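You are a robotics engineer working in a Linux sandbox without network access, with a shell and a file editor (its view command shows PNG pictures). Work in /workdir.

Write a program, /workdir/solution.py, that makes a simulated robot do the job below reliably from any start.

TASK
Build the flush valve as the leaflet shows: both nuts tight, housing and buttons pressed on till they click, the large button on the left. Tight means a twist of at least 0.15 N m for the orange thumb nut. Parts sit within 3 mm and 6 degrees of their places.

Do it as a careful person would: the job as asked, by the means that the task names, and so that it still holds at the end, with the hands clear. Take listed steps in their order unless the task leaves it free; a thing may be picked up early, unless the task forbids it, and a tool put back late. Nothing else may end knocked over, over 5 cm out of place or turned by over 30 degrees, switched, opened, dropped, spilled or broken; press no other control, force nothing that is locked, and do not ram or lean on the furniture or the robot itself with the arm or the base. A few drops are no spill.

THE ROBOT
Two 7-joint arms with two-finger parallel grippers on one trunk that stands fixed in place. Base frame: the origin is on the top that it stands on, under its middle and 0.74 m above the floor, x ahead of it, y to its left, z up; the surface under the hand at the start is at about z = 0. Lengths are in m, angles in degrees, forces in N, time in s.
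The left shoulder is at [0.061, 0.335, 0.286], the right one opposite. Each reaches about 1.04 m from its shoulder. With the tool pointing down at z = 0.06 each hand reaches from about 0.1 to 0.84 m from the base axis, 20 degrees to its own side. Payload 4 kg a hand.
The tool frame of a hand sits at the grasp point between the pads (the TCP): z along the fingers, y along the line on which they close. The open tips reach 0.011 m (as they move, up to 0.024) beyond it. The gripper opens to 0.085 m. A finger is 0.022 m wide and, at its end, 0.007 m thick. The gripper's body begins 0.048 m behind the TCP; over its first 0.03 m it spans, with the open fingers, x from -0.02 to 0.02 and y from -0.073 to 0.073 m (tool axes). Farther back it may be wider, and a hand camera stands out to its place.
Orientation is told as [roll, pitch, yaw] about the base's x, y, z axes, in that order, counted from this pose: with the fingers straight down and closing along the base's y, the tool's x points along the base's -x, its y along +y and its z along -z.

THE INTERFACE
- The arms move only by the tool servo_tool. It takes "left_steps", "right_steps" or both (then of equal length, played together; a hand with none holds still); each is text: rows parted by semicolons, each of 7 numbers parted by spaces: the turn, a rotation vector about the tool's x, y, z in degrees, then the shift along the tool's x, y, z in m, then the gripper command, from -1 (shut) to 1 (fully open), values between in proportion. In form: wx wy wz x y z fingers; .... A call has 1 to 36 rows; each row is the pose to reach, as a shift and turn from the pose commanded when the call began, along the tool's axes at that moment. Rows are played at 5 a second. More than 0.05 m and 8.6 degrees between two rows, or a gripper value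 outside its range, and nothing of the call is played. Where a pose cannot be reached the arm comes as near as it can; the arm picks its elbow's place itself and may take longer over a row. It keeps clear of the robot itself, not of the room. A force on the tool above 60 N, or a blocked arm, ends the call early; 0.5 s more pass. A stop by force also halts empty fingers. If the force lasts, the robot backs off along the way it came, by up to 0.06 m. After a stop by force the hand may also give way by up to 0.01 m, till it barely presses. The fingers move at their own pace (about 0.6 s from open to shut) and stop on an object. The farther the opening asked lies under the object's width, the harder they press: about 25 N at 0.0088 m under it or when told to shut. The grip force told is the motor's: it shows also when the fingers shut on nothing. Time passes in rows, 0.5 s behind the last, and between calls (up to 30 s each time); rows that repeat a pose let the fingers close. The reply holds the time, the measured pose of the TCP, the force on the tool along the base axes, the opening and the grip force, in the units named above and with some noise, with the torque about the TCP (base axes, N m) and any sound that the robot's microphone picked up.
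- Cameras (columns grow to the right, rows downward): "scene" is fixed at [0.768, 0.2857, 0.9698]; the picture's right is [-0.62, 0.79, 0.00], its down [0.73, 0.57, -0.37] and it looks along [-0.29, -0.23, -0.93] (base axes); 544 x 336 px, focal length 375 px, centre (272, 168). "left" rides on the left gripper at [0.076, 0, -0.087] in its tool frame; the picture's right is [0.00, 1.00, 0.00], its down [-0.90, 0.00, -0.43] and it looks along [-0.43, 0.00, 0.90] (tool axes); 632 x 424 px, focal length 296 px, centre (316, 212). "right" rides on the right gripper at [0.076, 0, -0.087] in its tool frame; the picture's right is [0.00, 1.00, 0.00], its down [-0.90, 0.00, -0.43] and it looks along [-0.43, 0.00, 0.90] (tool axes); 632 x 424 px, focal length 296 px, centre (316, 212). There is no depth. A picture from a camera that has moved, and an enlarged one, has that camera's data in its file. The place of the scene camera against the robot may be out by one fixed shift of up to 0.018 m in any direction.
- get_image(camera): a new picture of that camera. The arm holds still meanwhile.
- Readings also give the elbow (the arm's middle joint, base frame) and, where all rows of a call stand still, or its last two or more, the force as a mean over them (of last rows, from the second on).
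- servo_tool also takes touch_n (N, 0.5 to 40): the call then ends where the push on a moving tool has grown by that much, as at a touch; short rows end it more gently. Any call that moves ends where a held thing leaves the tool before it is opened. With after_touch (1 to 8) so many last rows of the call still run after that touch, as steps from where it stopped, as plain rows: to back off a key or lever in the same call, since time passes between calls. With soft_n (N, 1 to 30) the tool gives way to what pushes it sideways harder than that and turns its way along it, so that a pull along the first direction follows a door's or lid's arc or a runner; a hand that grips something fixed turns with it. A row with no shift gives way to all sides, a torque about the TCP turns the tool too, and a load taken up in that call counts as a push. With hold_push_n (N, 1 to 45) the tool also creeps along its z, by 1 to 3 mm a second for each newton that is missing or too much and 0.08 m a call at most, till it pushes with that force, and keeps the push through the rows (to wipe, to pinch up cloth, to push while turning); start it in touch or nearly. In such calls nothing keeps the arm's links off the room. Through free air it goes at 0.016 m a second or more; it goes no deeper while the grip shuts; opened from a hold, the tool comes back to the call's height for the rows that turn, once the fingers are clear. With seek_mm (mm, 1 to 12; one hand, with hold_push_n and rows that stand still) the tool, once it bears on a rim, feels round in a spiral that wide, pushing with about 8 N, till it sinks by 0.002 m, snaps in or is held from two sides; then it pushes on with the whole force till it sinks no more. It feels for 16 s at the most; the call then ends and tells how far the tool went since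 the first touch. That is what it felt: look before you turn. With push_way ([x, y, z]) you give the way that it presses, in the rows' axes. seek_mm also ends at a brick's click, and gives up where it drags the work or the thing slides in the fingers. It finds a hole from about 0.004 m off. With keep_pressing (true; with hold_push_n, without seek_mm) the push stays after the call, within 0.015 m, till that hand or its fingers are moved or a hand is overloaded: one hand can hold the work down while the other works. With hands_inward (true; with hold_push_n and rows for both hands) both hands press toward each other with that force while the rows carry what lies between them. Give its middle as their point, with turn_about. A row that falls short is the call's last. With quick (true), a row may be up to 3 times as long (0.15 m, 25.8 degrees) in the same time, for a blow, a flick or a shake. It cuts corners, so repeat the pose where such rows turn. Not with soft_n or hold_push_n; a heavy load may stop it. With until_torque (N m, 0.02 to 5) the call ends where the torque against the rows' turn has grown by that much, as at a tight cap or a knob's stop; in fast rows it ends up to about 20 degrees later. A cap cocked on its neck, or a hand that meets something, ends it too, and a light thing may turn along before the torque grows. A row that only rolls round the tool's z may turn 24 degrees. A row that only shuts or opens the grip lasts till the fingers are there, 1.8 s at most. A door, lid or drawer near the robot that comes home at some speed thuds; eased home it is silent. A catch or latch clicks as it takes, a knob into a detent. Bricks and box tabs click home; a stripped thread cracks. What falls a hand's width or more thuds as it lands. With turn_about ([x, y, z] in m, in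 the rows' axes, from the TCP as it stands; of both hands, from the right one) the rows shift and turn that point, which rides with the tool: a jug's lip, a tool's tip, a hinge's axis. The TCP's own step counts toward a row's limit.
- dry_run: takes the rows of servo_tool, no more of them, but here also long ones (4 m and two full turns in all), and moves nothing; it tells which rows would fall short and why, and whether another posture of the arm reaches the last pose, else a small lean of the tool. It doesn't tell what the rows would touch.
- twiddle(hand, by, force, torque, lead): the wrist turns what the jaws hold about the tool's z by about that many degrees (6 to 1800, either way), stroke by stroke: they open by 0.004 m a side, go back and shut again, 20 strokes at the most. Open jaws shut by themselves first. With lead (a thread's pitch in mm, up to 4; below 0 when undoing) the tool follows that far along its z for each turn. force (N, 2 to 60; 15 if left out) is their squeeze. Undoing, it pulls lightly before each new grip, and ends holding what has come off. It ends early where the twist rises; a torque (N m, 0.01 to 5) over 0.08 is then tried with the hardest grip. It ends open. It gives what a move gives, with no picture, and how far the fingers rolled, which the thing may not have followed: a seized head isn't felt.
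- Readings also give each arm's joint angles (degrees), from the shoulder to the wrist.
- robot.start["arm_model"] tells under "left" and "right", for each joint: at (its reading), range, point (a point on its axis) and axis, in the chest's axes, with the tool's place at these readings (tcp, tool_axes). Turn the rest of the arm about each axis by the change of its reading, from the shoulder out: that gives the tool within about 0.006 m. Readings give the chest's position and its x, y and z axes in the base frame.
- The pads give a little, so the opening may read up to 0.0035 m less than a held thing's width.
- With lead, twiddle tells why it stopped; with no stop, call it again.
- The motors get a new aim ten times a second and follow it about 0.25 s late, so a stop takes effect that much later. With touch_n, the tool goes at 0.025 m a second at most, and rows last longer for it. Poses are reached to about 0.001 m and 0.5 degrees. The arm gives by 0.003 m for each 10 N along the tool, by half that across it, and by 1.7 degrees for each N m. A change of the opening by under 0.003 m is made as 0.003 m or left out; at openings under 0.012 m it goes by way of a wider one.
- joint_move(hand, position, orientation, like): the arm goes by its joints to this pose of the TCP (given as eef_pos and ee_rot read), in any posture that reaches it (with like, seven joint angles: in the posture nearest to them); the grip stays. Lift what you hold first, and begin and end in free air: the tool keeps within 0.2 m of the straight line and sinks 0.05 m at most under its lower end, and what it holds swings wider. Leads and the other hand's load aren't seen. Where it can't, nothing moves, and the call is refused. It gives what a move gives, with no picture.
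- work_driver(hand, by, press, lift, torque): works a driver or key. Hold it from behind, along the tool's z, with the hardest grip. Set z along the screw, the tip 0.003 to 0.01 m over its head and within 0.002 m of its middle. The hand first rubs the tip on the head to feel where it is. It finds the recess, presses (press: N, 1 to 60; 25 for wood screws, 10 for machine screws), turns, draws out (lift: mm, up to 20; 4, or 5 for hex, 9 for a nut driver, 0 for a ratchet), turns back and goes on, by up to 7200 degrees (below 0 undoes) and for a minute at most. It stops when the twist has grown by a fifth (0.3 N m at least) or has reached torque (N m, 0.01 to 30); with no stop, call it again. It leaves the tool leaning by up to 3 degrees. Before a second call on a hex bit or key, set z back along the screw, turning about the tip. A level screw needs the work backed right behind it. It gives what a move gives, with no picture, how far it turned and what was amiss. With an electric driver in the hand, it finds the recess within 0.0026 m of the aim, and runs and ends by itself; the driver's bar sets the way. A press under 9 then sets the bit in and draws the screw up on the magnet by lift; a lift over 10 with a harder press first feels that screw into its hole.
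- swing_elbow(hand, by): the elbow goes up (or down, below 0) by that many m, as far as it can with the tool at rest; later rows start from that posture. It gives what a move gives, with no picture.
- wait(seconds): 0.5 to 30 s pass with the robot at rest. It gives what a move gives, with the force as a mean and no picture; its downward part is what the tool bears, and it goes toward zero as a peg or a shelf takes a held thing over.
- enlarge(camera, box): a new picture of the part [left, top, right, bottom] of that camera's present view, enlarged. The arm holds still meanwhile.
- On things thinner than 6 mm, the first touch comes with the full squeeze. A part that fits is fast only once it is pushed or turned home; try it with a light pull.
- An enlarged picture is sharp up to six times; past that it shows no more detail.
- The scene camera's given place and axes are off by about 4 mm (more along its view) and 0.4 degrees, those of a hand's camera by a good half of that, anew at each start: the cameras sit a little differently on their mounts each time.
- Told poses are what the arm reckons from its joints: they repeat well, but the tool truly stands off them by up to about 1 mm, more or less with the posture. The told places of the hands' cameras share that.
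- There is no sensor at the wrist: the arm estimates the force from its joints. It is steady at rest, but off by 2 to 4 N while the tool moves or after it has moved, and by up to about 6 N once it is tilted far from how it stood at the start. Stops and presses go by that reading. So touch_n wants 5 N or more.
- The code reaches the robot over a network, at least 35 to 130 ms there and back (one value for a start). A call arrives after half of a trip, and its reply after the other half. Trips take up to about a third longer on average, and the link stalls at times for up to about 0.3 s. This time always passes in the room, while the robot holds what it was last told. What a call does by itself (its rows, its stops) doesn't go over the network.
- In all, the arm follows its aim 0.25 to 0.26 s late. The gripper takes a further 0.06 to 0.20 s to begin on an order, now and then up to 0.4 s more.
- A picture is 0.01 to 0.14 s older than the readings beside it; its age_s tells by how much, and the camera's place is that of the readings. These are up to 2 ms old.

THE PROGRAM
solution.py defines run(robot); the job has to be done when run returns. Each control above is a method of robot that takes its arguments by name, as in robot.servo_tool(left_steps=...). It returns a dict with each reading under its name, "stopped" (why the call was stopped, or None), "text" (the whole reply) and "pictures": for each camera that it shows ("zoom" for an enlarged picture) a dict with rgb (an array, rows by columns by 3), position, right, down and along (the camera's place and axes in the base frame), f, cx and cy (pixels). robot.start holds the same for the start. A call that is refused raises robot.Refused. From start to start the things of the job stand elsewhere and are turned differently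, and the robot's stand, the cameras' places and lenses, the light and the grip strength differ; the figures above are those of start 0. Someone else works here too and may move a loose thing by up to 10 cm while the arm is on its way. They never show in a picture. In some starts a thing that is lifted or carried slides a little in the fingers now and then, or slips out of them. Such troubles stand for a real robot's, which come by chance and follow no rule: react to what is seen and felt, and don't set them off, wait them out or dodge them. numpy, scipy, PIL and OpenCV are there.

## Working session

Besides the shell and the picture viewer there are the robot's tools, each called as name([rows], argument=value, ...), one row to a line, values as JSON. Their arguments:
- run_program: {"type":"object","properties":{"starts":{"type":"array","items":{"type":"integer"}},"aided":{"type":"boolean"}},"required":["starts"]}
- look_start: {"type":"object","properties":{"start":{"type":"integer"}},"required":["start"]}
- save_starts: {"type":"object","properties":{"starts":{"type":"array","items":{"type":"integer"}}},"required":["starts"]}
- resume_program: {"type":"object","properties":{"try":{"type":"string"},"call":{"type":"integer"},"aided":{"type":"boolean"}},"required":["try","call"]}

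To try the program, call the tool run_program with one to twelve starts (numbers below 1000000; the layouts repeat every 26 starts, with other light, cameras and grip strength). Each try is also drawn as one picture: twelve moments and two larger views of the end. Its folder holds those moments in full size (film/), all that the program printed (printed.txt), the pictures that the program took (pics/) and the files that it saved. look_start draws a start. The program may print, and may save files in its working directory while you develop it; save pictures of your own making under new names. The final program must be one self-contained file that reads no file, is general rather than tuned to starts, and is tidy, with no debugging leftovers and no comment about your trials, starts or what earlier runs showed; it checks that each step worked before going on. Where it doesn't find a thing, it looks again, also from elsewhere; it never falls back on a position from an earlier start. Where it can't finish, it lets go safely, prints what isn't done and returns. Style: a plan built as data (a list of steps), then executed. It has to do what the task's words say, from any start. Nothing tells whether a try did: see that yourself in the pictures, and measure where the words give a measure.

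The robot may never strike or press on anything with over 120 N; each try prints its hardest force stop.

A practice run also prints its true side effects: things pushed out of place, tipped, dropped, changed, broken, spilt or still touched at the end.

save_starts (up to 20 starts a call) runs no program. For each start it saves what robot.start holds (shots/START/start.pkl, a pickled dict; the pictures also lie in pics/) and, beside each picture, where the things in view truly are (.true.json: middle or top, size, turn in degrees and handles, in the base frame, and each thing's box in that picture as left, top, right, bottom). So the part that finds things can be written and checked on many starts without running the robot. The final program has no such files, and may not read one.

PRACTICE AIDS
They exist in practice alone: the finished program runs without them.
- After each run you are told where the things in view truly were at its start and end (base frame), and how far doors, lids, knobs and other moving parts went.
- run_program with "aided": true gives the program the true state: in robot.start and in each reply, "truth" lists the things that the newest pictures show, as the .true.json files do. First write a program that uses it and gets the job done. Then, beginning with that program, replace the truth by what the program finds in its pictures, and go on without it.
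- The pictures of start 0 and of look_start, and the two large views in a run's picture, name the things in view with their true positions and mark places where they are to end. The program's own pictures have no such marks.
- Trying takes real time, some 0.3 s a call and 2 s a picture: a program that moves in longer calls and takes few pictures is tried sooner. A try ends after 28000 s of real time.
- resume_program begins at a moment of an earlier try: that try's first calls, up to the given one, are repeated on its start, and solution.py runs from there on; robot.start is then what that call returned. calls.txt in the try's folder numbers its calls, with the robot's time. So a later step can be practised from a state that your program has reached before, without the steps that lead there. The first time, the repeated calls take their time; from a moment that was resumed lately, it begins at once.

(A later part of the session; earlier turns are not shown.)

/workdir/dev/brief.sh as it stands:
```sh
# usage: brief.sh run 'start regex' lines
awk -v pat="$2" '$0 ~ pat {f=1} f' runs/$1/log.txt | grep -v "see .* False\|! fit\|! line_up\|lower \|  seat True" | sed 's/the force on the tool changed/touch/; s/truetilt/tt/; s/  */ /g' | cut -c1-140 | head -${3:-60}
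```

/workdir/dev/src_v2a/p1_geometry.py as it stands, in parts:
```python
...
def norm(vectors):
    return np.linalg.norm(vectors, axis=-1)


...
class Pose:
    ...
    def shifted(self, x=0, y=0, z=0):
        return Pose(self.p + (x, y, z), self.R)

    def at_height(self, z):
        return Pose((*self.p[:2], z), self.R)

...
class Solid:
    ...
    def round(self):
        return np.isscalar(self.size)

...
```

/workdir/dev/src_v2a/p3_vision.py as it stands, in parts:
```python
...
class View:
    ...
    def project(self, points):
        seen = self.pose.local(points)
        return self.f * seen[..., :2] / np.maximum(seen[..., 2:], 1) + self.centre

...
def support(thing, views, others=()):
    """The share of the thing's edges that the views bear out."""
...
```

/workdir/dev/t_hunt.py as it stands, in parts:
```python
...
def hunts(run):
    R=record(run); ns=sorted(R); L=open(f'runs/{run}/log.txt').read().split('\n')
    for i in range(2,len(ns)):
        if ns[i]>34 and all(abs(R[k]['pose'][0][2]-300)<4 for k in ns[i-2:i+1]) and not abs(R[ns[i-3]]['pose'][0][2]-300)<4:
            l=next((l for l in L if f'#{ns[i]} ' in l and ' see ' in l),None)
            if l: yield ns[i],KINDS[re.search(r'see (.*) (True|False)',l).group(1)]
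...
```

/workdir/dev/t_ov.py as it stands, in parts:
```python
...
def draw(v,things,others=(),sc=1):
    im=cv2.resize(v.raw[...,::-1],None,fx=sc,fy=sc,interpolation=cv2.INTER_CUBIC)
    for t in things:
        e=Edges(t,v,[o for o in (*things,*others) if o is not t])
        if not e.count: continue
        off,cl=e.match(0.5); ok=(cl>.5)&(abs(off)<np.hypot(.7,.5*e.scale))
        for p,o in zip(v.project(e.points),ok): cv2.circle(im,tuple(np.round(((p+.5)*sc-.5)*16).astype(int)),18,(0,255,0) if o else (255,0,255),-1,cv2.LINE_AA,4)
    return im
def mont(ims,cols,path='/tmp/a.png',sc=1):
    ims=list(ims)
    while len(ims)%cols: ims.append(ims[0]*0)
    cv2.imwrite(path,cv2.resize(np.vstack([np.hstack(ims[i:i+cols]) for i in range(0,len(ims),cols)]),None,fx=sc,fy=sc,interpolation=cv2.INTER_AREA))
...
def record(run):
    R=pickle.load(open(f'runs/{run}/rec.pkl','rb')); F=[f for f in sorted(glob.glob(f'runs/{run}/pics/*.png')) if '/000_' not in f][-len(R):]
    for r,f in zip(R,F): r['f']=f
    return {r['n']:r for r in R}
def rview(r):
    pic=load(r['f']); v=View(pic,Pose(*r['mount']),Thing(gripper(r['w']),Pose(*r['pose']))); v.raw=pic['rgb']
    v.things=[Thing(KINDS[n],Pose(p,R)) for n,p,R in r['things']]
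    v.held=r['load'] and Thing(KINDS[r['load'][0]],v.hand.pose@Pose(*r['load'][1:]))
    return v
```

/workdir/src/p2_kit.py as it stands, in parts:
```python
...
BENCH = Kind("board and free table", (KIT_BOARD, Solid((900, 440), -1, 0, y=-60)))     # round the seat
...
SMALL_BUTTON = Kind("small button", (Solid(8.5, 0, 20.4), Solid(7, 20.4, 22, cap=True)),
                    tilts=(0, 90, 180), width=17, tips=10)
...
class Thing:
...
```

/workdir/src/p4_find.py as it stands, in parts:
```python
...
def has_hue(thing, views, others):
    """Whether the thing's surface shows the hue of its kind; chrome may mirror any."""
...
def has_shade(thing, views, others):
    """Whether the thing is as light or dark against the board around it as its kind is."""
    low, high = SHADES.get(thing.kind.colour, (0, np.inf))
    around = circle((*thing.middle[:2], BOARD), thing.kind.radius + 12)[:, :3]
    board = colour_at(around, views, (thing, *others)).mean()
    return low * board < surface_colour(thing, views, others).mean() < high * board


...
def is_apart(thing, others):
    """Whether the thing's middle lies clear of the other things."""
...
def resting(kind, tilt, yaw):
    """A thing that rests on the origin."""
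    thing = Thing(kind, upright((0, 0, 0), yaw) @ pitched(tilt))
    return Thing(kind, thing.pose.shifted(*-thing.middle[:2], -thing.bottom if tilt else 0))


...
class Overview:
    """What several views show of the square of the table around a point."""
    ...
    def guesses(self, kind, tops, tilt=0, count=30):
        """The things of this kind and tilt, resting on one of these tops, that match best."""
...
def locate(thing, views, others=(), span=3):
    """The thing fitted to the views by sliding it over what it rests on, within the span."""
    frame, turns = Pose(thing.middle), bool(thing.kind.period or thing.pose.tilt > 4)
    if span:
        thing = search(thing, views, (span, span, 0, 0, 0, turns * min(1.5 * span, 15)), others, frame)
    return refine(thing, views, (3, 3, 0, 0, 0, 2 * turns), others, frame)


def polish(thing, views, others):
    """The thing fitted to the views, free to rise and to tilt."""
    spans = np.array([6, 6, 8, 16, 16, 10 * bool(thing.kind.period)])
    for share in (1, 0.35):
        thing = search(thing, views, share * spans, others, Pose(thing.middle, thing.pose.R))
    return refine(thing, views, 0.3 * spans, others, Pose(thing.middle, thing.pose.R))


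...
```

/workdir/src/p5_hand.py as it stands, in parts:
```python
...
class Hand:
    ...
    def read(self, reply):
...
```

```bash
cd /workdir; cat dev/debug.py; cp -r src dev/src_v2b; ls runs | tail -30; df -h . | tail -1; nproc
```

```text
# ---- development log (not part of the final program)
import time as _time, pickle as _pickle
np.set_printoptions(precision=1, suppress=True, linewidth=200)
_LOG = open('log.txt', 'w'); _ALL = open('all.txt', 'w'); _S = {'seat': True, 't': 0, 'n': 0, 'truth': []}; _REC = []
def log(*a): print(f"{_S['t']:.0f} #{_S['n']}", *a, file=_LOG, flush=True)
_KEY = {'valve seat': 'valve seat', 'seal': 'seal', 'overflow tube': 'overflow', 'large float': 'blue', 'small float': 'green', 'guide bridge': 'yellow', 'top bridge': 'black top', 'spacer sleeve': 'sleeve', 'thumb nut': 'nut', 'button housing': 'housing', 'large button': 'large chrome', 'small button': 'small chrome'}
def _err(t):
    if t is None: return 'NONE'
    c = [u for u in _S['truth'] if _KEY[t.kind.name] in u['name']]
    if not c: return f'at {t.pose.p} tilt {t.pose.tilt:.1f}'
    u = min(c, key=lambda u: norm(np.array(u['centre']) * 1e3 - t.middle))
    return f"at {t.pose.p} tilt {t.pose.tilt:.1f} err {t.middle - np.array(u['centre']) * 1e3} truetilt {u['tilt']}"
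class _Robot:
    def __init__(s, r): s.r = r; s.start = r.start; s.Refused = r.Refused
    def __getattr__(s, n):
        def f(**k):
            r = getattr(s.r, n)(**k); _S['n'] += 1; _S['t'] = r.get('time', _S['t'])
            if 'pictures' in r and r['pictures']: _S['truth'] = r.get('truth', [])
            side = k.get('hand') or ('left' if 'left_steps' in k else 'right')
            opt = {a: b for a, b in k.items() if 'steps' not in a}
            if n in ('servo_tool', 'twiddle') and (opt or r['stopped'] or r.get('heard')):
                extra = {a: b for a, b in r.items() if a not in ('text', 'truth', 'pictures', 'time') and not a.startswith(('left', 'right', 'chest', 'stopped'))}
                log('    ', n, *opt.values(), np.array(r[side + '_eef_pos']) * 1e3, 'F', np.array(r[side + '_wrist_force']), (r['stopped'] or '').split(': ')[-1][:30], extra or '', r['text'][-160:].replace('\n', ' ') if 'seek_mm' in k else '')
            if n in ('servo_tool', 'twiddle'): print(_S['n'], side, k.get(side + '_steps', '').split(';')[-1], np.array(r[side + '_eef_pos']) * 1e3, np.array(r[side + '_ee_rot']), 'F', np.array(r[side + '_wrist_force']), f"w {r[side + '_grip_width'] * 1e3:.1f}", r['stopped'] or '', r.get('heard') or '', file=_ALL, flush=True)
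            return r
        return f
def _wrap(owner, name, after):
    g = owner.__dict__[name] if isinstance(owner, type) else owner[name]
    st = isinstance(g, staticmethod); g = g.__func__ if st else g
    def f(*a, **k):
        try: r = g(*a, **k)
        except Exception as e:
            log('  !', name, repr(e)); raise
        after(r, *a, **k); return r
    if isinstance(owner, type): setattr(owner, name, staticmethod(f) if st else f)
    else: owner[name] = f
def _look(v, h, *a):
    _REC.append(dict(n=_S['n'], hand=h.name, pose=(h.pose.p, h.pose.R), w=h.opening, mount=(h.mount.p, h.mount.R), load=h.load and (h.load.kind.name, h.load.pose.p, h.load.pose.R), truth=_S['truth'],
                     things=[(t.kind.name if t.kind.name != 'holder' else next(k.name for k in (SEAL, TUBE, GUIDE_BRIDGE, SLEEVE) if k.holder is t.kind.solids[0]) + '/h', t.pose.p, t.pose.R) for t in (_S['job'].things if _S['job'].seat else [])]))
    _pickle.dump(_REC, open('rec.pkl', 'wb'))
_wrap(Hand, 'look', _look)
_wrap(Job, '__init__', lambda r, j, *a: _S.update(job=j))
_wrap(globals(), 'is_there', lambda r, t, v, o, e=0: _S['seat'] and log('    see', t.kind.name, r, f'{support(t, v, o):.2f}', _err(t)))
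_wrap(Job, 'survey', lambda r, j, h: log('SURVEY', h.name, Pose().twist_to(h.mount), j.seat.pose.p, len(j.loose)))
_wrap(Job, 'follow_seat', lambda r, j, v: log('    seat', r, f'{support(j.seat, v, without(j.things, j.seat)):.2f}', j.seat.pose.p, f'{j.seat.pose.yaw:.2f}'))
def _true(k, near):
    c = [u for u in _S['truth'] if _KEY[k.name] in u['name']]
    return min(c, key=lambda u: norm(np.array(u['centre']) * 1e3 - near)) if c else None
def _regard(r, j, h, v):
    u = _true(h.load.kind, h.held.middle); g = _S['grip'].middle
    log('  load', h.load.kind.name, 'moved', h.load.middle - g, f'{h.load.pose.tilt:.1f}', 'true', u and h.pose.local(np.array(u['centre']) * 1e3) - g, u and u['tilt'], f'w {h.opening:.1f}')
_wrap(Job, 'regard_load', _regard)
_wrap(globals(), 'as_gripped', lambda r, h, p: _S.update(grip=r) or log('  grip', p.kind.name, f'yaw {h.pose.yaw:.0f}', h.pose.local(p.pose.p)))
_wrap(Job, 'line_up', lambda r, j, h, s: log('  lined', f'yaw {h.pose.yaw:.0f}', j.place(s, 0).p[:2], 'off', (h.held.pose.p - j.place(s, 0).p)[:2]))
_wrap(Hand, 'lower', lambda r, h, z, t: log('  lower', h.load.kind.name, f'to {z:.1f} got {h.height:.1f}'))
_wrap(Job, 'examine', lambda r, j, h, g, *a: log('  examine', g[0].kind.name, _err(r)))
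_wrap(Job, 'hunt', lambda r, j, k, n: log('HUNTED', k.name, _err(r)))
_wrap(Job, 'lay_down', lambda r, j, h: log('LAID at', h.pose.p))
_wrap(Job, 'take_hold', lambda *a: None)
_wrap(Job, 'choose_grip', lambda r, j, h, p, o: log('  chose', r.p, f'yaw {r.yaw % 360:.0f} tilt {r.tilt:.0f} lean {(r.inverse() @ p.pose).tilt:.0f} crowd {crowding(r, o, j.things):.1f}'))
_wrap(Job, 'inspect', lambda r, j, h, s: log('  inspect', s.kind.name, r and j.place(s, s.home).twist_to(r.pose)))
_wrap(Job, 'fit', lambda r, j, h, p, s: log('DONE', s.kind.name))
_run = run
def run(robot):
    _run(_Robot(robot))
025_start61
026_start58
027_start57
027_start58
027_start60
027_start61
027_start62
027_start63
028_start64
028_start65
028_start66
028_start67
028_start68
028_start69
028_start70
028_start71
028_start72
028_start73
028_start74
028_start75
029_start76
029_start77
029_start78
029_start79
029_start80
029_start81
029_start82
029_start83
029_start84
029_start85
/dev/vda        252G  4.5G   77G   6% /
2
```

```bash
cd /workdir; for s in 81 79 76 78; do echo == $s; python3 - <<E
exec(open('dev/t_hunt.py').read().split("if __name__")[0])
print(list((n,k.name) for n,k in hunts('029_start$s')))
E
done
```

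```text
== 81
[(195, 'spacer sleeve'), (503, 'small button'), (544, 'small button'), (562, 'small button')]
== 79
[(441, 'small button'), (466, 'small button'), (497, 'small button'), (515, 'small button'), (540, 'small button'), (554, 'small button'), (572, 'small button'), (591, 'small button'), (617, 'small button'), (635, 'small button'), (659, 'small button'), (692, 'small button'), (716, 'small button'), (741, 'small button'), (765, 'small button')]
== 76
[(116, 'large float'), (230, 'spacer sleeve'), (546, 'small button'), (689, 'small button'), (704, 'small button'), (722, 'small button'), (740, 'small button'), (766, 'small button'), (784, 'small button'), (803, 'small button')]
== 78
[(302, 'thumb nut'), (471, 'button housing'), (495, 'button housing'), (616, 'small button'), (637, 'small button'), (656, 'small button'), (708, 'small button'), (726, 'small button'), (757, 'small button'), (792, 'small button'), (811, 'small button'), (832, 'small button'), (850, 'small button'), (899, 'small button'), (924, 'small button'), (955, 'small button'), (986, 'small button')]
```

```bash
cd /workdir; cat > /tmp/t.py <<'E'
exec(open('dev/t_hunt.py').read().split("if __name__")[0])
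run='029_start81'
for n in (544,562):
    R=record(run); ns=sorted(R); i=ns.index(n); V=[rview(R[k]) for k in ns[i-2:i+1]]; T=V[0].things
    U=[u for u in R[n]['truth'] if 'small chrome' in u['name']]; print(U)
    place=V[1].pose.p-(30,0,0); O=Overview(V,place); print(place)
    tops=O.tops([Thing(BENCH,T[0].pose.at_height(0))])
    if not U: continue
    c=1e3*np.array(U[0]['centre'])
    for tilt in SMALL_BUTTON.tilts:
        G=list(O.guesses(SMALL_BUTTON,tops,tilt,count=200))
        print(tilt,[(k,g.middle,f'{support(g,V,T):.2f}',is_apart(g,T),has_hue(g,V,T),has_shade(g,V,T)) for k,g in enumerate(G) if norm(g.middle-c)<15])
        print('  top',[ (tuple(np.round(g.middle)),is_apart(g,T)) for g in G[:6]])
    ims=[]
    for v in V:
        p=v.project(c).astype(int); im=v.raw[...,::-1][max(p[1]-40,0):p[1]+40,max(p[0]-40,0):p[0]+40]
        ims.append(cv2.resize(im,(400,400),interpolation=cv2.INTER_CUBIC))
    mont(ims,3,f'/tmp/a{n}.png')
E
python3 /tmp/t.py; sh dev/brief.sh 029_start81 '#50[0-9] ' 70
```

```text
[{'name': 'small chrome button', 'centre': [0.37, 0.237, 0.019], 'size': [0.017, 0.017, 0.022], 'yaw': 0.0, 'tilt': 90, 'foot_top_z': [0.008, 0.029]}]
[371.09 179.75 385.87]
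0 [(4, array([371.09, 227.75,  11.  ]), '0.24', True, np.True_, np.True_)]
  top [((np.float64(460.0), np.float64(36.0), np.float64(21.0)), False), ((np.float64(458.0), np.float64(-0.0), np.float64(11.0)), False), ((np.float64(472.0), np.float64(249.0), np.float64(11.0)), False), ((np.float64(443.0), np.float64(-47.0), np.float64(11.0)), False), ((np.float64(371.0), np.float64(228.0), np.float64(11.0)), True), ((np.float64(472.0), np.float64(225.0), np.float64(11.0)), False)]
90 [(8, array([374.09, 235.25,  18.5 ]), '0.24', True, np.True_, np.True_)]
  top [((np.float64(461.0), np.float64(21.0), np.float64(9.0)), False), ((np.float64(383.0), np.float64(394.0), np.float64(9.0)), True), ((np.float64(416.0), np.float64(39.0), np.float64(19.0)), False), ((np.float64(503.0), np.float64(39.0), np.float64(19.0)), False), ((np.float64(416.0), np.float64(-26.0), np.float64(9.0)), False), ((np.float64(355.0), np.float64(325.0), np.float64(9.0)), True)]
180 [(3, array([371.09, 227.75,  11.  ]), '0.24', True, np.True_, np.True_)]
  top [((np.float64(460.0), np.float64(36.0), np.float64(21.0)), False), ((np.float64(458.0), np.float64(-0.0), np.float64(11.0)), False), ((np.float64(610.0), np.float64(-18.0), np.float64(11.0)), True), ((np.float64(371.0), np.float64(228.0), np.float64(11.0)), True), ((np.float64(418.0), np.float64(-18.0), np.float64(21.0)), False), ((np.float64(443.0), np.float64(-47.0), np.float64(11.0)), False)]
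[{'name': 'small chrome button', 'centre': [0.37, 0.237, 0.019], 'size': [0.017, 0.017, 0.022], 'yaw': 0.0, 'tilt': 90, 'foot_top_z': [0.008, 0.029]}]
[410.48 206.55 385.36]
0 [(2, array([372.98, 238.05,  21.  ]), '0.27', True, np.True_, np.True_)]
  top [((np.float64(461.0), np.float64(31.0), np.float64(11.0)), False), ((np.float64(472.0), np.float64(250.0), np.float64(11.0)), False), ((np.float64(373.0), np.float64(238.0), np.float64(21.0)), True), ((np.float64(538.0), np.float64(226.0), np.float64(11.0)), False), ((np.float64(538.0), np.float64(250.0), np.float64(11.0)), False), ((np.float64(413.0), np.float64(40.0), np.float64(11.0)), False)]
90 [(3, array([372.98, 235.05,  18.5 ]), '0.28', True, np.True_, np.True_)]
  top [((np.float64(416.0), np.float64(39.0), np.float64(19.0)), False), ((np.float64(385.0), np.float64(394.0), np.float64(9.0)), True), ((np.float64(503.0), np.float64(39.0), np.float64(19.0)), False), ((np.float64(373.0), np.float64(235.0), np.float64(19.0)), True), ((np.float64(460.0), np.float64(33.0), np.float64(19.0)), False), ((np.float64(356.0), np.float64(325.0), np.float64(9.0)), True)]
180 [(1, array([374.48, 235.05,  21.  ]), '0.26', True, np.True_, np.True_)]
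  top [((np.float64(461.0), np.float64(36.0), np.float64(21.0)), False), ((np.float64(374.0), np.float64(235.0), np.float64(21.0)), True), ((np.float64(317.0), np.float64(-29.0), np.float64(11.0)), True), ((np.float64(472.0), np.float64(250.0), np.float64(11.0)), False), ((np.float64(538.0), np.float64(226.0), np.float64(11.0)), False), ((np.float64(415.0), np.float64(40.0), np.float64(11.0)), False)]
1151 #503 see small button True 0.68 at [375.2 250.2 32. ] tilt 180.0 err [ 0.2 -0.8 -0. ] tt 0
1161 #509 see small button True 0.66 at [374.8 250.6 30. ] tilt 179.6 err [-0.3 -0.4 -2. ] tt 0
1161 #509 see small button True 0.66 at [374.8 250.6 30. ] tilt 179.5 err [-0.3 -0.4 -2. ] tt 0
1161 #509 see small button True 0.68 at [375.6 249.6 9.6] tilt 3.4 err [ 0.2 -0.9 -0.5] tt 0
1161 #509 examine small button at [374.8 250.6 30. ] tilt 179.6 err [-0.3 -0.4 -2. ] tt 0
1161 #509 HUNTED small button at [374.8 250.6 30. ] tilt 179.6 err [-0.3 -0.4 -2. ] tt 0
1161 #510 chose [372. 235.5 34.7] yaw 260 tilt 48 lean 132 crowd 0.0
1167 #512 see small button True 0.90 at [374.8 250.6 30. ] tilt 179.6 err [-0.3 -0.4 -2. ] tt 0
1173 #515 see small button True 0.66 at [375.4 250.8 30. ] tilt 179.6 err [ 0.3 -0.2 -2. ] tt 0
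1176 #517 servo_tool 10 [372.8 235.2 34.9] F [ 0.1 -1.1 1.2] 
1176 #518 see small button True 0.88 at [375.4 250.9 30. ] tilt 179.6 err [ 0.4 -0.1 -2. ] tt 0
1177 #519 grip small button yaw -98 [ -7.2 0.4 -15.1]
1180 #521 load small button moved [-0. 0.6 -0.4] 132.2 true [-1.7 0.4 1.6] 0 w 16.8
1195 #529 servo_tool 6 [370.8 222.9 35.5] F [ 0.7 -1.3 2.3] touch 
1200 #532 LAID at [371.4 178.2 265.1]
1207 #538 examine small button NONE
1213 #544 see small button True 0.47 at [461.5 -4.7 202. ] tilt 0.0 err [ 91.5 -241.7 194. ] tt 90
1213 #544 see small button True 0.41 at [434.3 -24.2 202. ] tilt 0.0 err [ 64.3 -261.2 194. ] tt 90
1213 #544 see small button True 0.36 at [473.6 11.6 198.5] tilt 90.0 err [ 92.6 -226.2 179.5] tt 90
1213 #544 see small button True 0.33 at [433.2 -56.2 202. ] tilt 0.0 err [ 63.2 -293.2 194. ] tt 90
1213 #544 see small button True 0.32 at [465.4 27.5 212. ] tilt 180.0 err [ 95.4 -209.5 182. ] tt 90
1213 #544 see small button True 0.31 at [512.2 -62.5 31.5] tilt 90.0 err [ 131.3 -298.2 12.5] tt 90
1232 #550 examine small button NONE
1239 #556 examine small button NONE
1247 #562 see small button True 0.31 at [376.8 246. 18.5] tilt 90.0 err [ 4.5 -1.8 -0.5] tt 90
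1247 #562 see small button True 0.28 at [344.2 284. 8.5] tilt 90.0 err [-36.7 48.5 -10.5] tt 90
1260 #568 examine small button NONE
1267 #574 examine small button NONE
1267 #574 see small button True 0.39 at [443.4 -8.9 106. ] tilt 0.0 err [ 73.4 -245.9 98. ] tt 90
1267 #574 see small button True 0.30 at [484.3 15.1 182.5] tilt 90.0 err [ 109.2 -231.7 163.5] tt 90
1267 #574 see small button True 0.28 at [468.1 28. 190. ] tilt 0.0 err [ 98.1 -209. 182. ] tt 90
1267 #574 see small button True 0.28 at [471. 29.1 31.5] tilt 90.0 err [ 90.2 -205.8 12.5] tt 90
1285 #580 see small button True 0.59 at [443.1 -17.6 112.7] tilt 8.0 err [ 73.4 -253.1 104.6] tt 90
1285 #580 examine small button at [443.1 -17.6 112.7] tilt 8.0 err [ 73.4 -253.1 104.6] tt 90
1285 #580 HUNTED small button at [443.1 -17.6 112.7] tilt 8.0 err [ 73.4 -253.1 104.6] tt 90
1285 #580 chose [444. -12.8 146.9] yaw 117 tilt 8 lean 0 crowd 37.2
1292 #582 ! take_hold Setback('the small button is not where it was')
1297 #588 see small button True 0.56 at [457.7 -20.6 183.8] tilt 12.4 err [ 89.3 -255.8 175.6] tt 90
1297 #588 examine small button at [457.7 -20.6 183.8] tilt 12.4 err [ 89.3 -255.8 175.6] tt 90
1297 #588 inspect small button [ -2.8 2.1 -11.2 8.1 9.4 0.3]
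1297 #589 chose [462.5 -15. 217.6] yaw 178 tilt 12 lean 0 crowd 25.6
1302 #591 see small button True 0.62 at [456.1 -21. 183.8] tilt 12.4 err [ 87.8 -256.3 175.6] tt 90
1304 #594 see small button True 0.60 at [457.7 -20.4 183.8] tilt 12.4 err [ 89.3 -255.7 175.6] tt 90
1306 #596 servo_tool 10 [465.3 -12.5 236.8] F [1.8 0.6 0.6] touch 
1308 #597 servo_tool 8 [465.4 -12.8 236.8] F [2.1 0.3 1.1] touch 
1308 #597 ! take_hold Setback('the fingers met something at the small button')
1315 #604 examine small button NONE
1315 #604 inspect small button None
1322 #610 see small button True 0.57 at [457.6 -20.5 183.9] tilt 12.1 err [ 89.2 -255.9 175.6] tt 90
1322 #610 see small button True 0.61 at [456.9 -18.3 183.2] tilt 10.3 err [ 88.8 -255. 175. ] tt 90
1322 #610 examine small button at [457.6 -20.5 183.9] tilt 12.1 err [ 89.2 -255.9 175.6] tt 90
1322 #611 chose [462.7 -15.4 217.7] yaw 232 tilt 12 lean 0 crowd 25.6
1325 #613 see small button True 0.61 at [456.7 -21.1 183.9] tilt 12.1 err [ 88.2 -256.4 175.6] tt 90
1328 #616 see small button True 0.47 at [457.8 -19.9 183.9] tilt 12.1 err [ 89.3 -255.1 175.6] tt 90
1332 #618 servo_tool 10 [463.9 -13.6 227.4] F [0.9 0.9 0.5] touch 
1333 #619 servo_tool 8 [464.6 -13.8 226.8] F [0.4 0.4 1.6] touch 
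1333 #619 ! take_hold Setback('the fingers met something at the small button')
1342 #627 see small button True 0.57 at [458.4 -20.3 183.7] tilt 10.7 err [ 89.6 -255.6 175.5] tt 90
1342 #627 examine small button at [458.4 -20.3 183.7] tilt 10.7 err [ 89.6 -255.6 175.5] tt 90
1342 #627 inspect small button [ -2.4 1.4 -11.3 6.4 8.5 0.2]
1342 #628 chose [462.2 -15.1 217.7] yaw 91 tilt 11 lean 0 crowd 24.7
1347 #630 see small button True 0.62 at [457.7 -21. 183.7] tilt 10.7 err [ 88.8 -256.3 175.5] tt 90
1349 #633 see small button True 0.58 at [457.5 -22.7 183.7] tilt 10.7 err [ 88.6 -258. 175.5] tt 90
1352 #635 servo_tool 10 [463.5 -15.7 228.8] F [0.5 2.7 0.6] touch 
1353 #636 servo_tool 8 [463. -15.7 228.8] F [0.5 2.2 0.9] touch 
1353 #636 ! take_hold Setback('the fingers met something at the small button')
1362 #644 see small button True 0.58 at [457.7 -19.4 183.3] tilt 9.6 err [ 89.3 -255.4 175.1] tt 90
1362 #644 examine small button at [457.7 -19.4 183.3] tilt 9.6 err [ 89.3 -255.4 175.1] tt 90
1362 #644 inspect small button [ -1.5 2.1 -11.7 8.2 5. -0.1]
1362 #645 chose [462.6 -16.4 217.3] yaw 271 tilt 10 lean 0 crowd 25.1
```

View /tmp/a544.png

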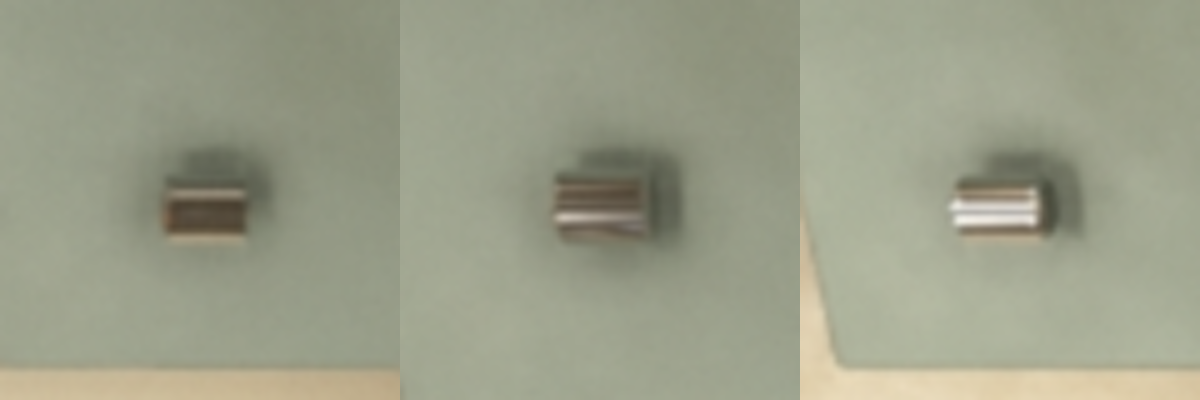

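```bash
cd /workdir; cat > /tmp/t.py <<'E'
exec(open('dev/t_hunt.py').read().split("if __name__")[0])
run='029_start81'
R=record(run); ns=sorted(R); ims=[]
for n in (538,568):
    i=ns.index(n); V=[rview(R[k]) for k in ns[i-2:i+1]]; T=V[0].things
    ims+=[v.raw[...,::-1] for v in V]
    print([v.raw.shape for v in V], [v.grain for v in V])
mont(ims,3,'/tmp/a.png',0.8)
E
python3 /tmp/t.py
```

```text
[(424, 632, 3), (424, 632, 3), (424, 632, 3)] [0.4, 0.4, 0.4]
[(424, 632, 3), (424, 632, 3), (424, 632, 3)] [0.4, 0.4, 0.4]
```

View /tmp/a.png

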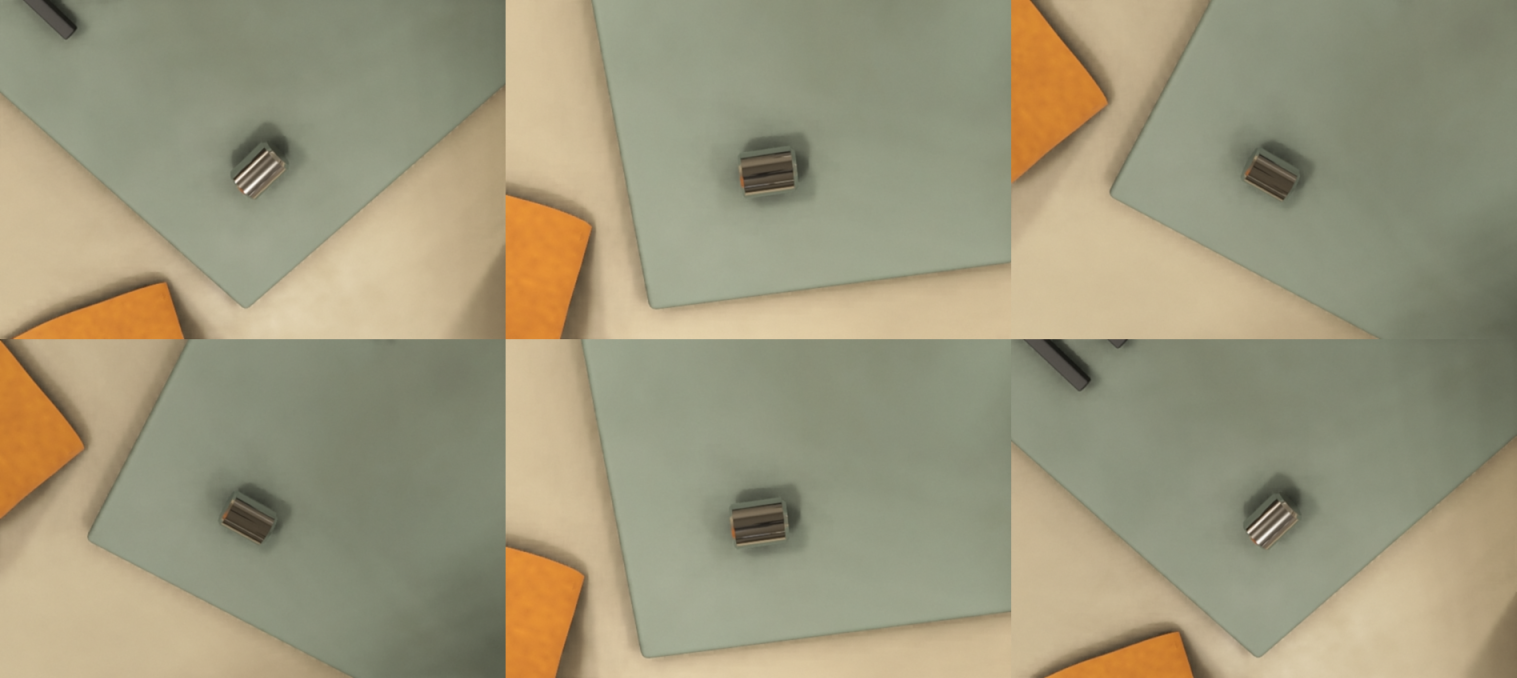

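```bash
cd /workdir; cat > /tmp/t.py <<'E'
exec(open('dev/t_hunt.py').read().split("if __name__")[0])
run='029_start81'
R=record(run); ns=sorted(R); ims=[]
for n in (538,544):
    i=ns.index(n); V=[rview(R[k]) for k in ns[i-2:i+1]]; T=V[0].things
    c=np.array([370,237,18.5]); res=[]
    for yaw in range(0,360,15):
        t=resting(SMALL_BUTTON,90,yaw); t=Thing(t.kind,t.pose.shifted(370,237,10))
        t=locate(t,V,T); res.append((support(t,V,T),yaw,t))
    res.sort(key=lambda r:-r[0]); print([(f'{s:.2f}',y,t.middle) for s,y,t in res[:6]])
    t=res[0][2]; p=polish(t,V,T); print('polish',support(p,V,T),p.middle,p.pose.tilt)
    for v in V:
        sc=4 if n==538 else 12; h=200
        im=draw(v,[t],T,sc); q=(v.project(t.middle)*sc).astype(int); ims.append(im[q[1]-h:q[1]+h,q[0]-h:q[0]+h])
mont(ims,3,'/tmp/a.png')
E
python3 /tmp/t.py
```

```text
[('0.53', 270, array([369.63, 236.41,  18.5 ])), ('0.51', 90, array([369.64, 236.74,  18.5 ])), ('0.40', 255, array([370.3, 236. ,  18.5])), ('0.40', 285, array([372.56, 236.6 ,  18.5 ])), ('0.39', 105, array([370.51, 237.03,  18.5 ])), ('0.37', 180, array([371.19, 235.02,  18.5 ]))]
polish 0.5548785716673396 [369.46 236.3   17.45] 89.07512582925904
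[('0.33', 90, array([370.67, 236.5 ,  18.5 ])), ('0.30', 270, array([374.17, 235.59,  18.5 ])), ('0.29', 285, array([370.14, 235.93,  18.5 ])), ('0.27', 75, array([372.41, 236.14,  18.5 ])), ('0.27', 105, array([370.14, 237.22,  18.5 ])), ('0.27', 180, array([371.37, 234.31,  18.5 ]))]
polish 0.2634141738528009 [374.15 235.3   15.03] 97.20815762858403
```

View /tmp/a.png

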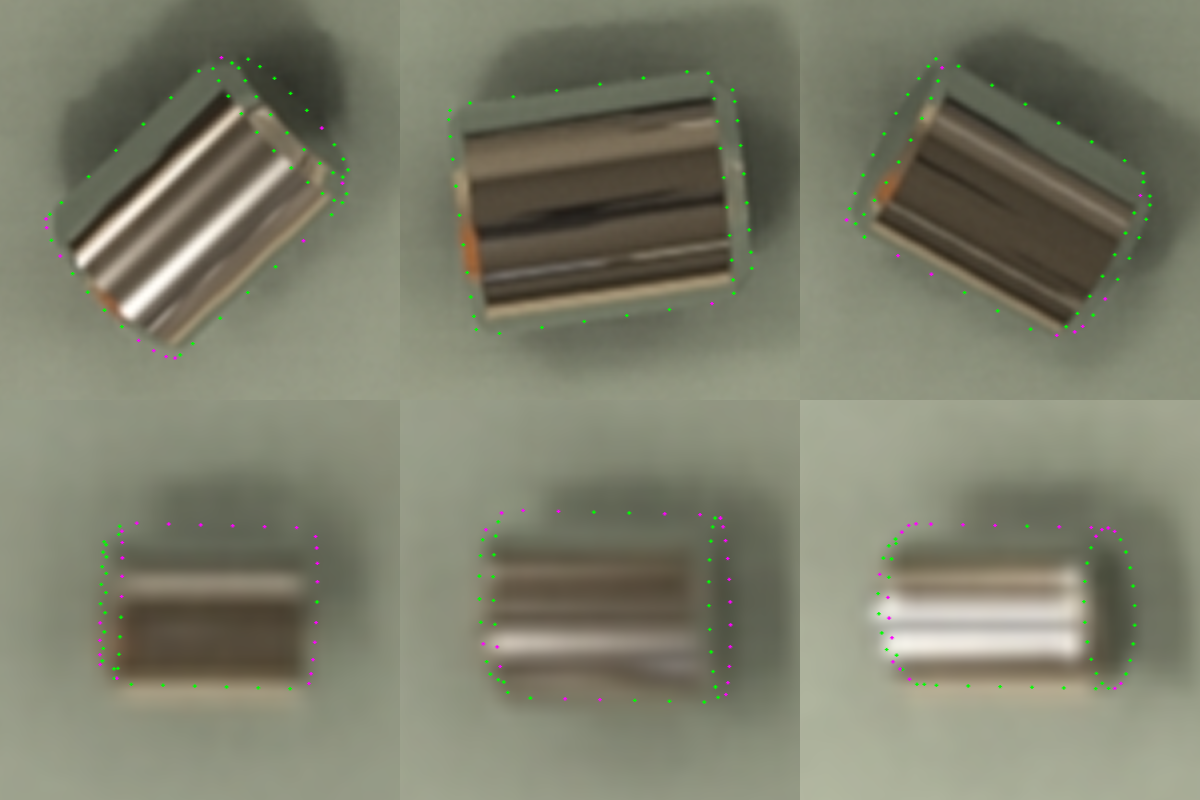

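```bash
cd /workdir; for d in runs/0[0-2][0-9]_start*; do if [ -f $d/log.txt ]; then grep -n -B12 "slipped out\|left the tool" $d/log.txt | grep " grip " | tail -3 | awk -v d=$d '{print d, $0}' | cut -c1-90; fi; done | uniq | head -60; grep -h "button.*truetilt 1[0-9][0-9]" runs/02[5-9]*/log.txt | head -5;  grep -ho "truetilt [0-9]*" runs/02[5-9]*/log.txt | sort | uniq -c | sort -rn | head -30
```

```text
runs/021_start48 42-120 #69   grip overflow tube yaw -180 [  -0.4    0.  -138.7]
runs/021_start50 154-334 #236   grip top bridge yaw -180 [ -0.6   0.  -21.7]
runs/022_start53 139-294 #218   grip small float yaw 127 [  0.   -0.6 -36. ]
runs/022_start58 79-189 #124   grip guide bridge yaw -180 [ -0.7  -0.6 -20.8]
runs/022_start58 113-275 #198   grip guide bridge yaw 144 [  0.6   7.4 -27.1]
runs/028_start67 192-276 #178   grip spacer sleeve yaw -180 [ -0.1   0.4 -60.3]
runs/028_start75 137-198 #122   grip guide bridge yaw 180 [  0.    0.1 -17.4]
runs/029_start77 131-209 #128   grip guide bridge yaw -180 [ -0.    0.2 -18. ]
runs/029_start77 398-709 #482   grip thumb nut yaw 91 [ -6.6  -0.3 -28.2]
runs/029_start77 443-819 #565   grip thumb nut yaw 90 [ -6.5  -0.  -28.4]
runs/029_start81 185-299 #185   grip spacer sleeve yaw 180 [  0.1   0.1 -60.6]
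runs/029_start83 530-1288 #657   grip small button yaw -180 [  0.6  -0.1 -34.4]
   6948 truetilt 0
   1033 truetilt 90
    451 truetilt 62
    120 truetilt 93
    114 truetilt 180
    114 truetilt 141
     84 truetilt 39
     50 truetilt 29
     39 truetilt 100
     29 truetilt 1
     27 truetilt 20
     21 truetilt 37
     21 truetilt 19
     16 truetilt 71
     15 truetilt 92
     15 truetilt 91
     13 truetilt 36
     13 truetilt 170
     13 truetilt 11
     12 truetilt 12
     11 truetilt 9
     11 truetilt 6
     10 truetilt 24
      7 truetilt 7
      4 truetilt 2
      2 truetilt 3
```

```bash
cd /workdir; grep -l "slipped" runs/*/printed.txt | wc -l; ls -d runs/0[12]*_start* | wc -l; for f in $(grep -l "slipped" runs/*/printed.txt); do echo $f $(grep -c slipped $f); done; grep -h "DROP" runs/029*/log.txt | wc -l
```

```text
9
75
runs/021_start48/printed.txt 1
runs/021_start50/printed.txt 1
runs/022_start53/printed.txt 1
runs/022_start58/printed.txt 2
runs/028_start67/printed.txt 1
runs/028_start75/printed.txt 1
runs/029_start77/printed.txt 3
runs/029_start81/printed.txt 1
runs/029_start83/printed.txt 1
27
```

```bash
cd /workdir; grep -h "DROP\|HUNTED" runs/029*/log.txt | cut -c1-120 | head -70; for f in runs/02[4-9]*/log.txt; do grep -H "examine \(large button\|button housing\|small button\).*truetilt [1-9][0-9]" $f | cut -c1-150 | head -3; done
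```

```text
170 #103 DROP large float [438.2 -78.1 240.2]
198 #122 HUNTED large float at [ 447.  -144.9   48.3] tilt 161.0 err [ 0.2 -0.   1.1] truetilt 19
349 #224 DROP spacer sleeve [417.4 -80.9 267.8]
370 #236 HUNTED spacer sleeve at [ 398.5 -138.7   17.6] tilt 89.1 err [ 0.7 -0.3  0.1] truetilt 90
551 #375 DROP top bridge [505.7 240.1 165.3]
1127 #552 HUNTED small button at [375.2 251.   10. ] tilt 0.0 err [0.2 0.  0. ] truetilt 0
1143 #565 DROP small button [440.2 -16.2 271.9]
1296 #695 HUNTED small button at [473.8 -56.4 174.5] tilt 7.4 err [ 46.1 -84.  150.4] truetilt 0
1523 #809 HUNTED small button at [429.8  26.2  23. ] tilt 0.0 err [ 0.8 -0.8 -1. ] truetilt 0
233 #146 HUNTED guide bridge at [ 510.7 -159.7   18.9] tilt 6.8 err [-0.3  0.8 -0.2] truetilt 7
270 #171 HUNTED guide bridge at [ 483.3 -199.    10. ] tilt 0.0 err [0.3 1.  0. ] truetilt 0
331 #212 DROP spacer sleeve [ 374.9 -259.2  268.6]
359 #230 HUNTED spacer sleeve at [ 374.6 -256.9   17.4] tilt 36.0 err [0.9 0.3 0.7] truetilt 37
520 #336 DROP top bridge [509.4 151.8 235.1]
542 #350 HUNTED top bridge at [509.6 204.8  14.3] tilt 10.6 err [ 0.8 -0.4  0. ] truetilt 12
599 #392 DROP thumb nut [475.6 100.6 237.2]
627 #418 HUNTED thumb nut at [466.  110.3  25.6] tilt 179.5 err [ 1.   0.3 -0.4] truetilt 180
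736 #501 HUNTED thumb nut at [632.2 173.9  15.5] tilt 179.5 err [ 0.1 -0.1 -0.5] truetilt 180
879 #602 HUNTED thumb nut at [475.  162.1  10. ] tilt 0.0 err [0.  0.1 0. ] truetilt 0
1158 #668 HUNTED thumb nut at [460.7  21.6 193.2] tilt 176.9 err [0.4 0.4 3.2] truetilt 0
1268 #735 HUNTED thumb nut at [460.8  21.6 192.8] tilt 174.1 err [0.1 0.3 2.8] truetilt 0
449 #282 DROP thumb nut [473.9 200.1 202.9]
482 #308 HUNTED thumb nut at [445.2 227.   25.1] tilt 179.5 err [-0.9  0.  -0.9] truetilt 180
1034 #458 DROP button housing [424.8  84.9 242.7]
1122 #501 HUNTED button housing at [405.9 135.6  20.1] tilt 28.8 err [-0.4  0.2 -0.6] truetilt 29
1255 #604 DROP small button [435.8  67.3 271.7]
1298 #628 HUNTED small button at [460.7   5.3 103.5] tilt 107.1 err [201.2 -37.7  91.3] truetilt 90
1563 #769 HUNTED small button at [448.2 122.2  38.9] tilt 92.7 err [189.2  79.2  29.4] truetilt 90
1642 #817 HUNTED small button at [492.5  80.6  23.5] tilt 102.7 err [233.3  37.6  12.1] truetilt 90
388 #251 DROP top bridge [503.6 238.  236.3]
933 #397 DROP large button [374.4 192.  181.9]
992 #447 HUNTED small button at [374.4 250.1  10. ] tilt 0.0 err [-0.6 -0.9  0. ] truetilt 0
1026 #472 HUNTED small button at [339.8 204.   10. ] tilt 0.0 err [-0.2 -1.   0. ] truetilt 0
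1043 #485 DROP small button [412.4   5.  272.5]
1249 #603 HUNTED small button at [449.5 -93.7  43.8] tilt 97.2 err [ 68.5 -53.5  24.4] truetilt 90
434 #278 DROP thumb nut [423.3  54.9 236.9]
463 #304 HUNTED thumb nut at [442.2  74.3  10. ] tilt 0.0 err [-0.8  0.3  0. ] truetilt 0
326 #201 HUNTED spacer sleeve at [ 401.1 -175.6   18.7] tilt 89.5 err [ 0.5 -0.3  1. ] truetilt 90
517 #327 DROP top bridge [478.2 190.1 234.1]
1161 #509 HUNTED small button at [374.8 250.6  30. ] tilt 179.6 err [-0.3 -0.4 -2. ] truetilt 0
1285 #580 HUNTED small button at [443.1 -17.6 112.7] tilt 8.0 err [  73.4 -253.1  104.6] truetilt 90
384 #252 DROP top bridge [505.8 339.3 164.6]
960 #426 DROP small button [375.5 350.6 238.4]
99 #45 DROP seal [463.7 -74.5 242. ]
120 #64 HUNTED seal at [ 501.7 -134.8   18.5] tilt 19.2 err [ 0.6  0.1 -0.2] truetilt 20
237 #158 DROP large float [ 460.4 -180.9  241.3]
350 #238 DROP spacer sleeve [ 407.  -190.5  269.6]
369 #250 HUNTED spacer sleeve at [ 397.6 -208.5   10. ] tilt 0.0 err [0.6 0.5 0. ] truetilt 0
594 #385 DROP thumb nut [475.8  99.7 236.3]
621 #411 HUNTED thumb nut at [457.5 112.6  25.6] tilt 179.6 err [ 0.4 -0.4 -0.4] truetilt 180
1222 #605 DROP large button [382.7  33.5 256.3]
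1240 #618 HUNTED large button at [379.6  93.4  10. ] tilt 0.0 err [ 0.6 -0.6  0. ] truetilt 0
380 #249 DROP top bridge [461.4 155.  235. ]
401 #263 HUNTED top bridge at [480.  188.9  18.2] tilt 23.3 err [ 0.7 -0.7 -0.8] truetilt 24
723 #354 HUNTED thumb nut at [538.4  86.4  10. ] tilt 0.0 err [ 0.4 -1.6  0. ] truetilt 0
959 #399 DROP button housing [380.8 114.6 207.1]
1060 #480 HUNTED small button at [375.9 249.9  10. ] tilt 0.0 err [ 0.9 -1.1  0. ] truetilt 0
177 #103 DROP large float [ 459.5 -180.2  240.2]
291 #180 DROP spacer sleeve [ 375.7 -260.5  199.7]
460 #293 DROP top bridge [461.3 -36.2 234.2]
runs/025_start60/log.txt:1203 #572   examine small button at [266.7  48.6  55.5] tilt 160.0 err [-198.3   71.  -161.9] truetilt 62
runs/025_start60/log.txt:1485 #727   examine small button at [ 380.8 -256.9   32.3] tilt 152.0 err [ -83.9 -241.3 -184.4] truetilt 62
runs/025_start60/log.txt:1550 #761   examine small button at [ 377.9 -260.7   19.9] tilt 161.2 err [ -87.3 -239.2 -197.5] truetilt 62
runs/029_start78/log.txt:1122 #501   examine button housing at [405.9 135.6  20.1] tilt 28.8 err [-0.4  0.2 -0.6] truetilt 29
runs/029_start78/log.txt:1298 #628   examine small button at [460.7   5.3 103.5] tilt 107.1 err [201.2 -37.7  91.3] truetilt 90
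runs/029_start78/log.txt:1563 #769   examine small button at [448.2 122.2  38.9] tilt 92.7 err [189.2  79.2  29.4] truetilt 90
runs/029_start79/log.txt:1249 #603   examine small button at [449.5 -93.7  43.8] tilt 97.2 err [ 68.5 -53.5  24.4] truetilt 90
runs/029_start81/log.txt:1285 #580   examine small button at [443.1 -17.6 112.7] tilt 8.0 err [  73.4 -253.1  104.6] truetilt 90
runs/029_start81/log.txt:1297 #588   examine small button at [457.7 -20.6 183.8] tilt 12.4 err [  89.3 -255.8  175.6] truetilt 90
runs/029_start81/log.txt:1322 #610   examine small button at [457.6 -20.5 183.9] tilt 12.1 err [  89.2 -255.9  175.6] truetilt 90
runs/029_start83/log.txt:1300 #667   examine small button at [458.8 -17.2 183.8] tilt 10.9 err [  36.7 -205.2  175.6] truetilt 90
runs/029_start83/log.txt:1324 #689   examine small button at [459.4 -16.7 184.5] tilt 10.4 err [  37.  -204.9  176.4] truetilt 90
runs/029_start83/log.txt:1337 #702   examine small button at [458.6 -20.4 183.4] tilt 11.4 err [  36.3 -206.   175.2] truetilt 90
```

```bash
cd /workdir; cat > /tmp/t.py <<'E'
exec(open('dev/t_hunt.py').read().split("if __name__")[0])
ims=[]
def crop(v,c,mm=18):
    p=v.project(c); s=v.f/norm(c-v.pose.p)*mm
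    M=np.array([[200/s,0,200-p[0]*200/s],[0,200/s,200-p[1]*200/s]])
    return cv2.warpAffine(v.raw[...,::-1],M,(400,400),flags=cv2.INTER_CUBIC)
for run,n,name in (('029_start81',538,'small chrome'),('029_start81',509,'small chrome'),('029_start83',618,'large chrome')):
    R=record(run); ns=sorted(R); i=ns.index(n); V=[rview(R[k]) for k in ns[i-2:i+1]]
    c=1e3*np.array([u for u in R[n]['truth'] if name in u['name']][0]['centre'])
    ims+=[crop(v,c,20) for v in V]
mont(ims,3,'/tmp/a.png')
E
python3 /tmp/t.py
```

```text
(no output)
```

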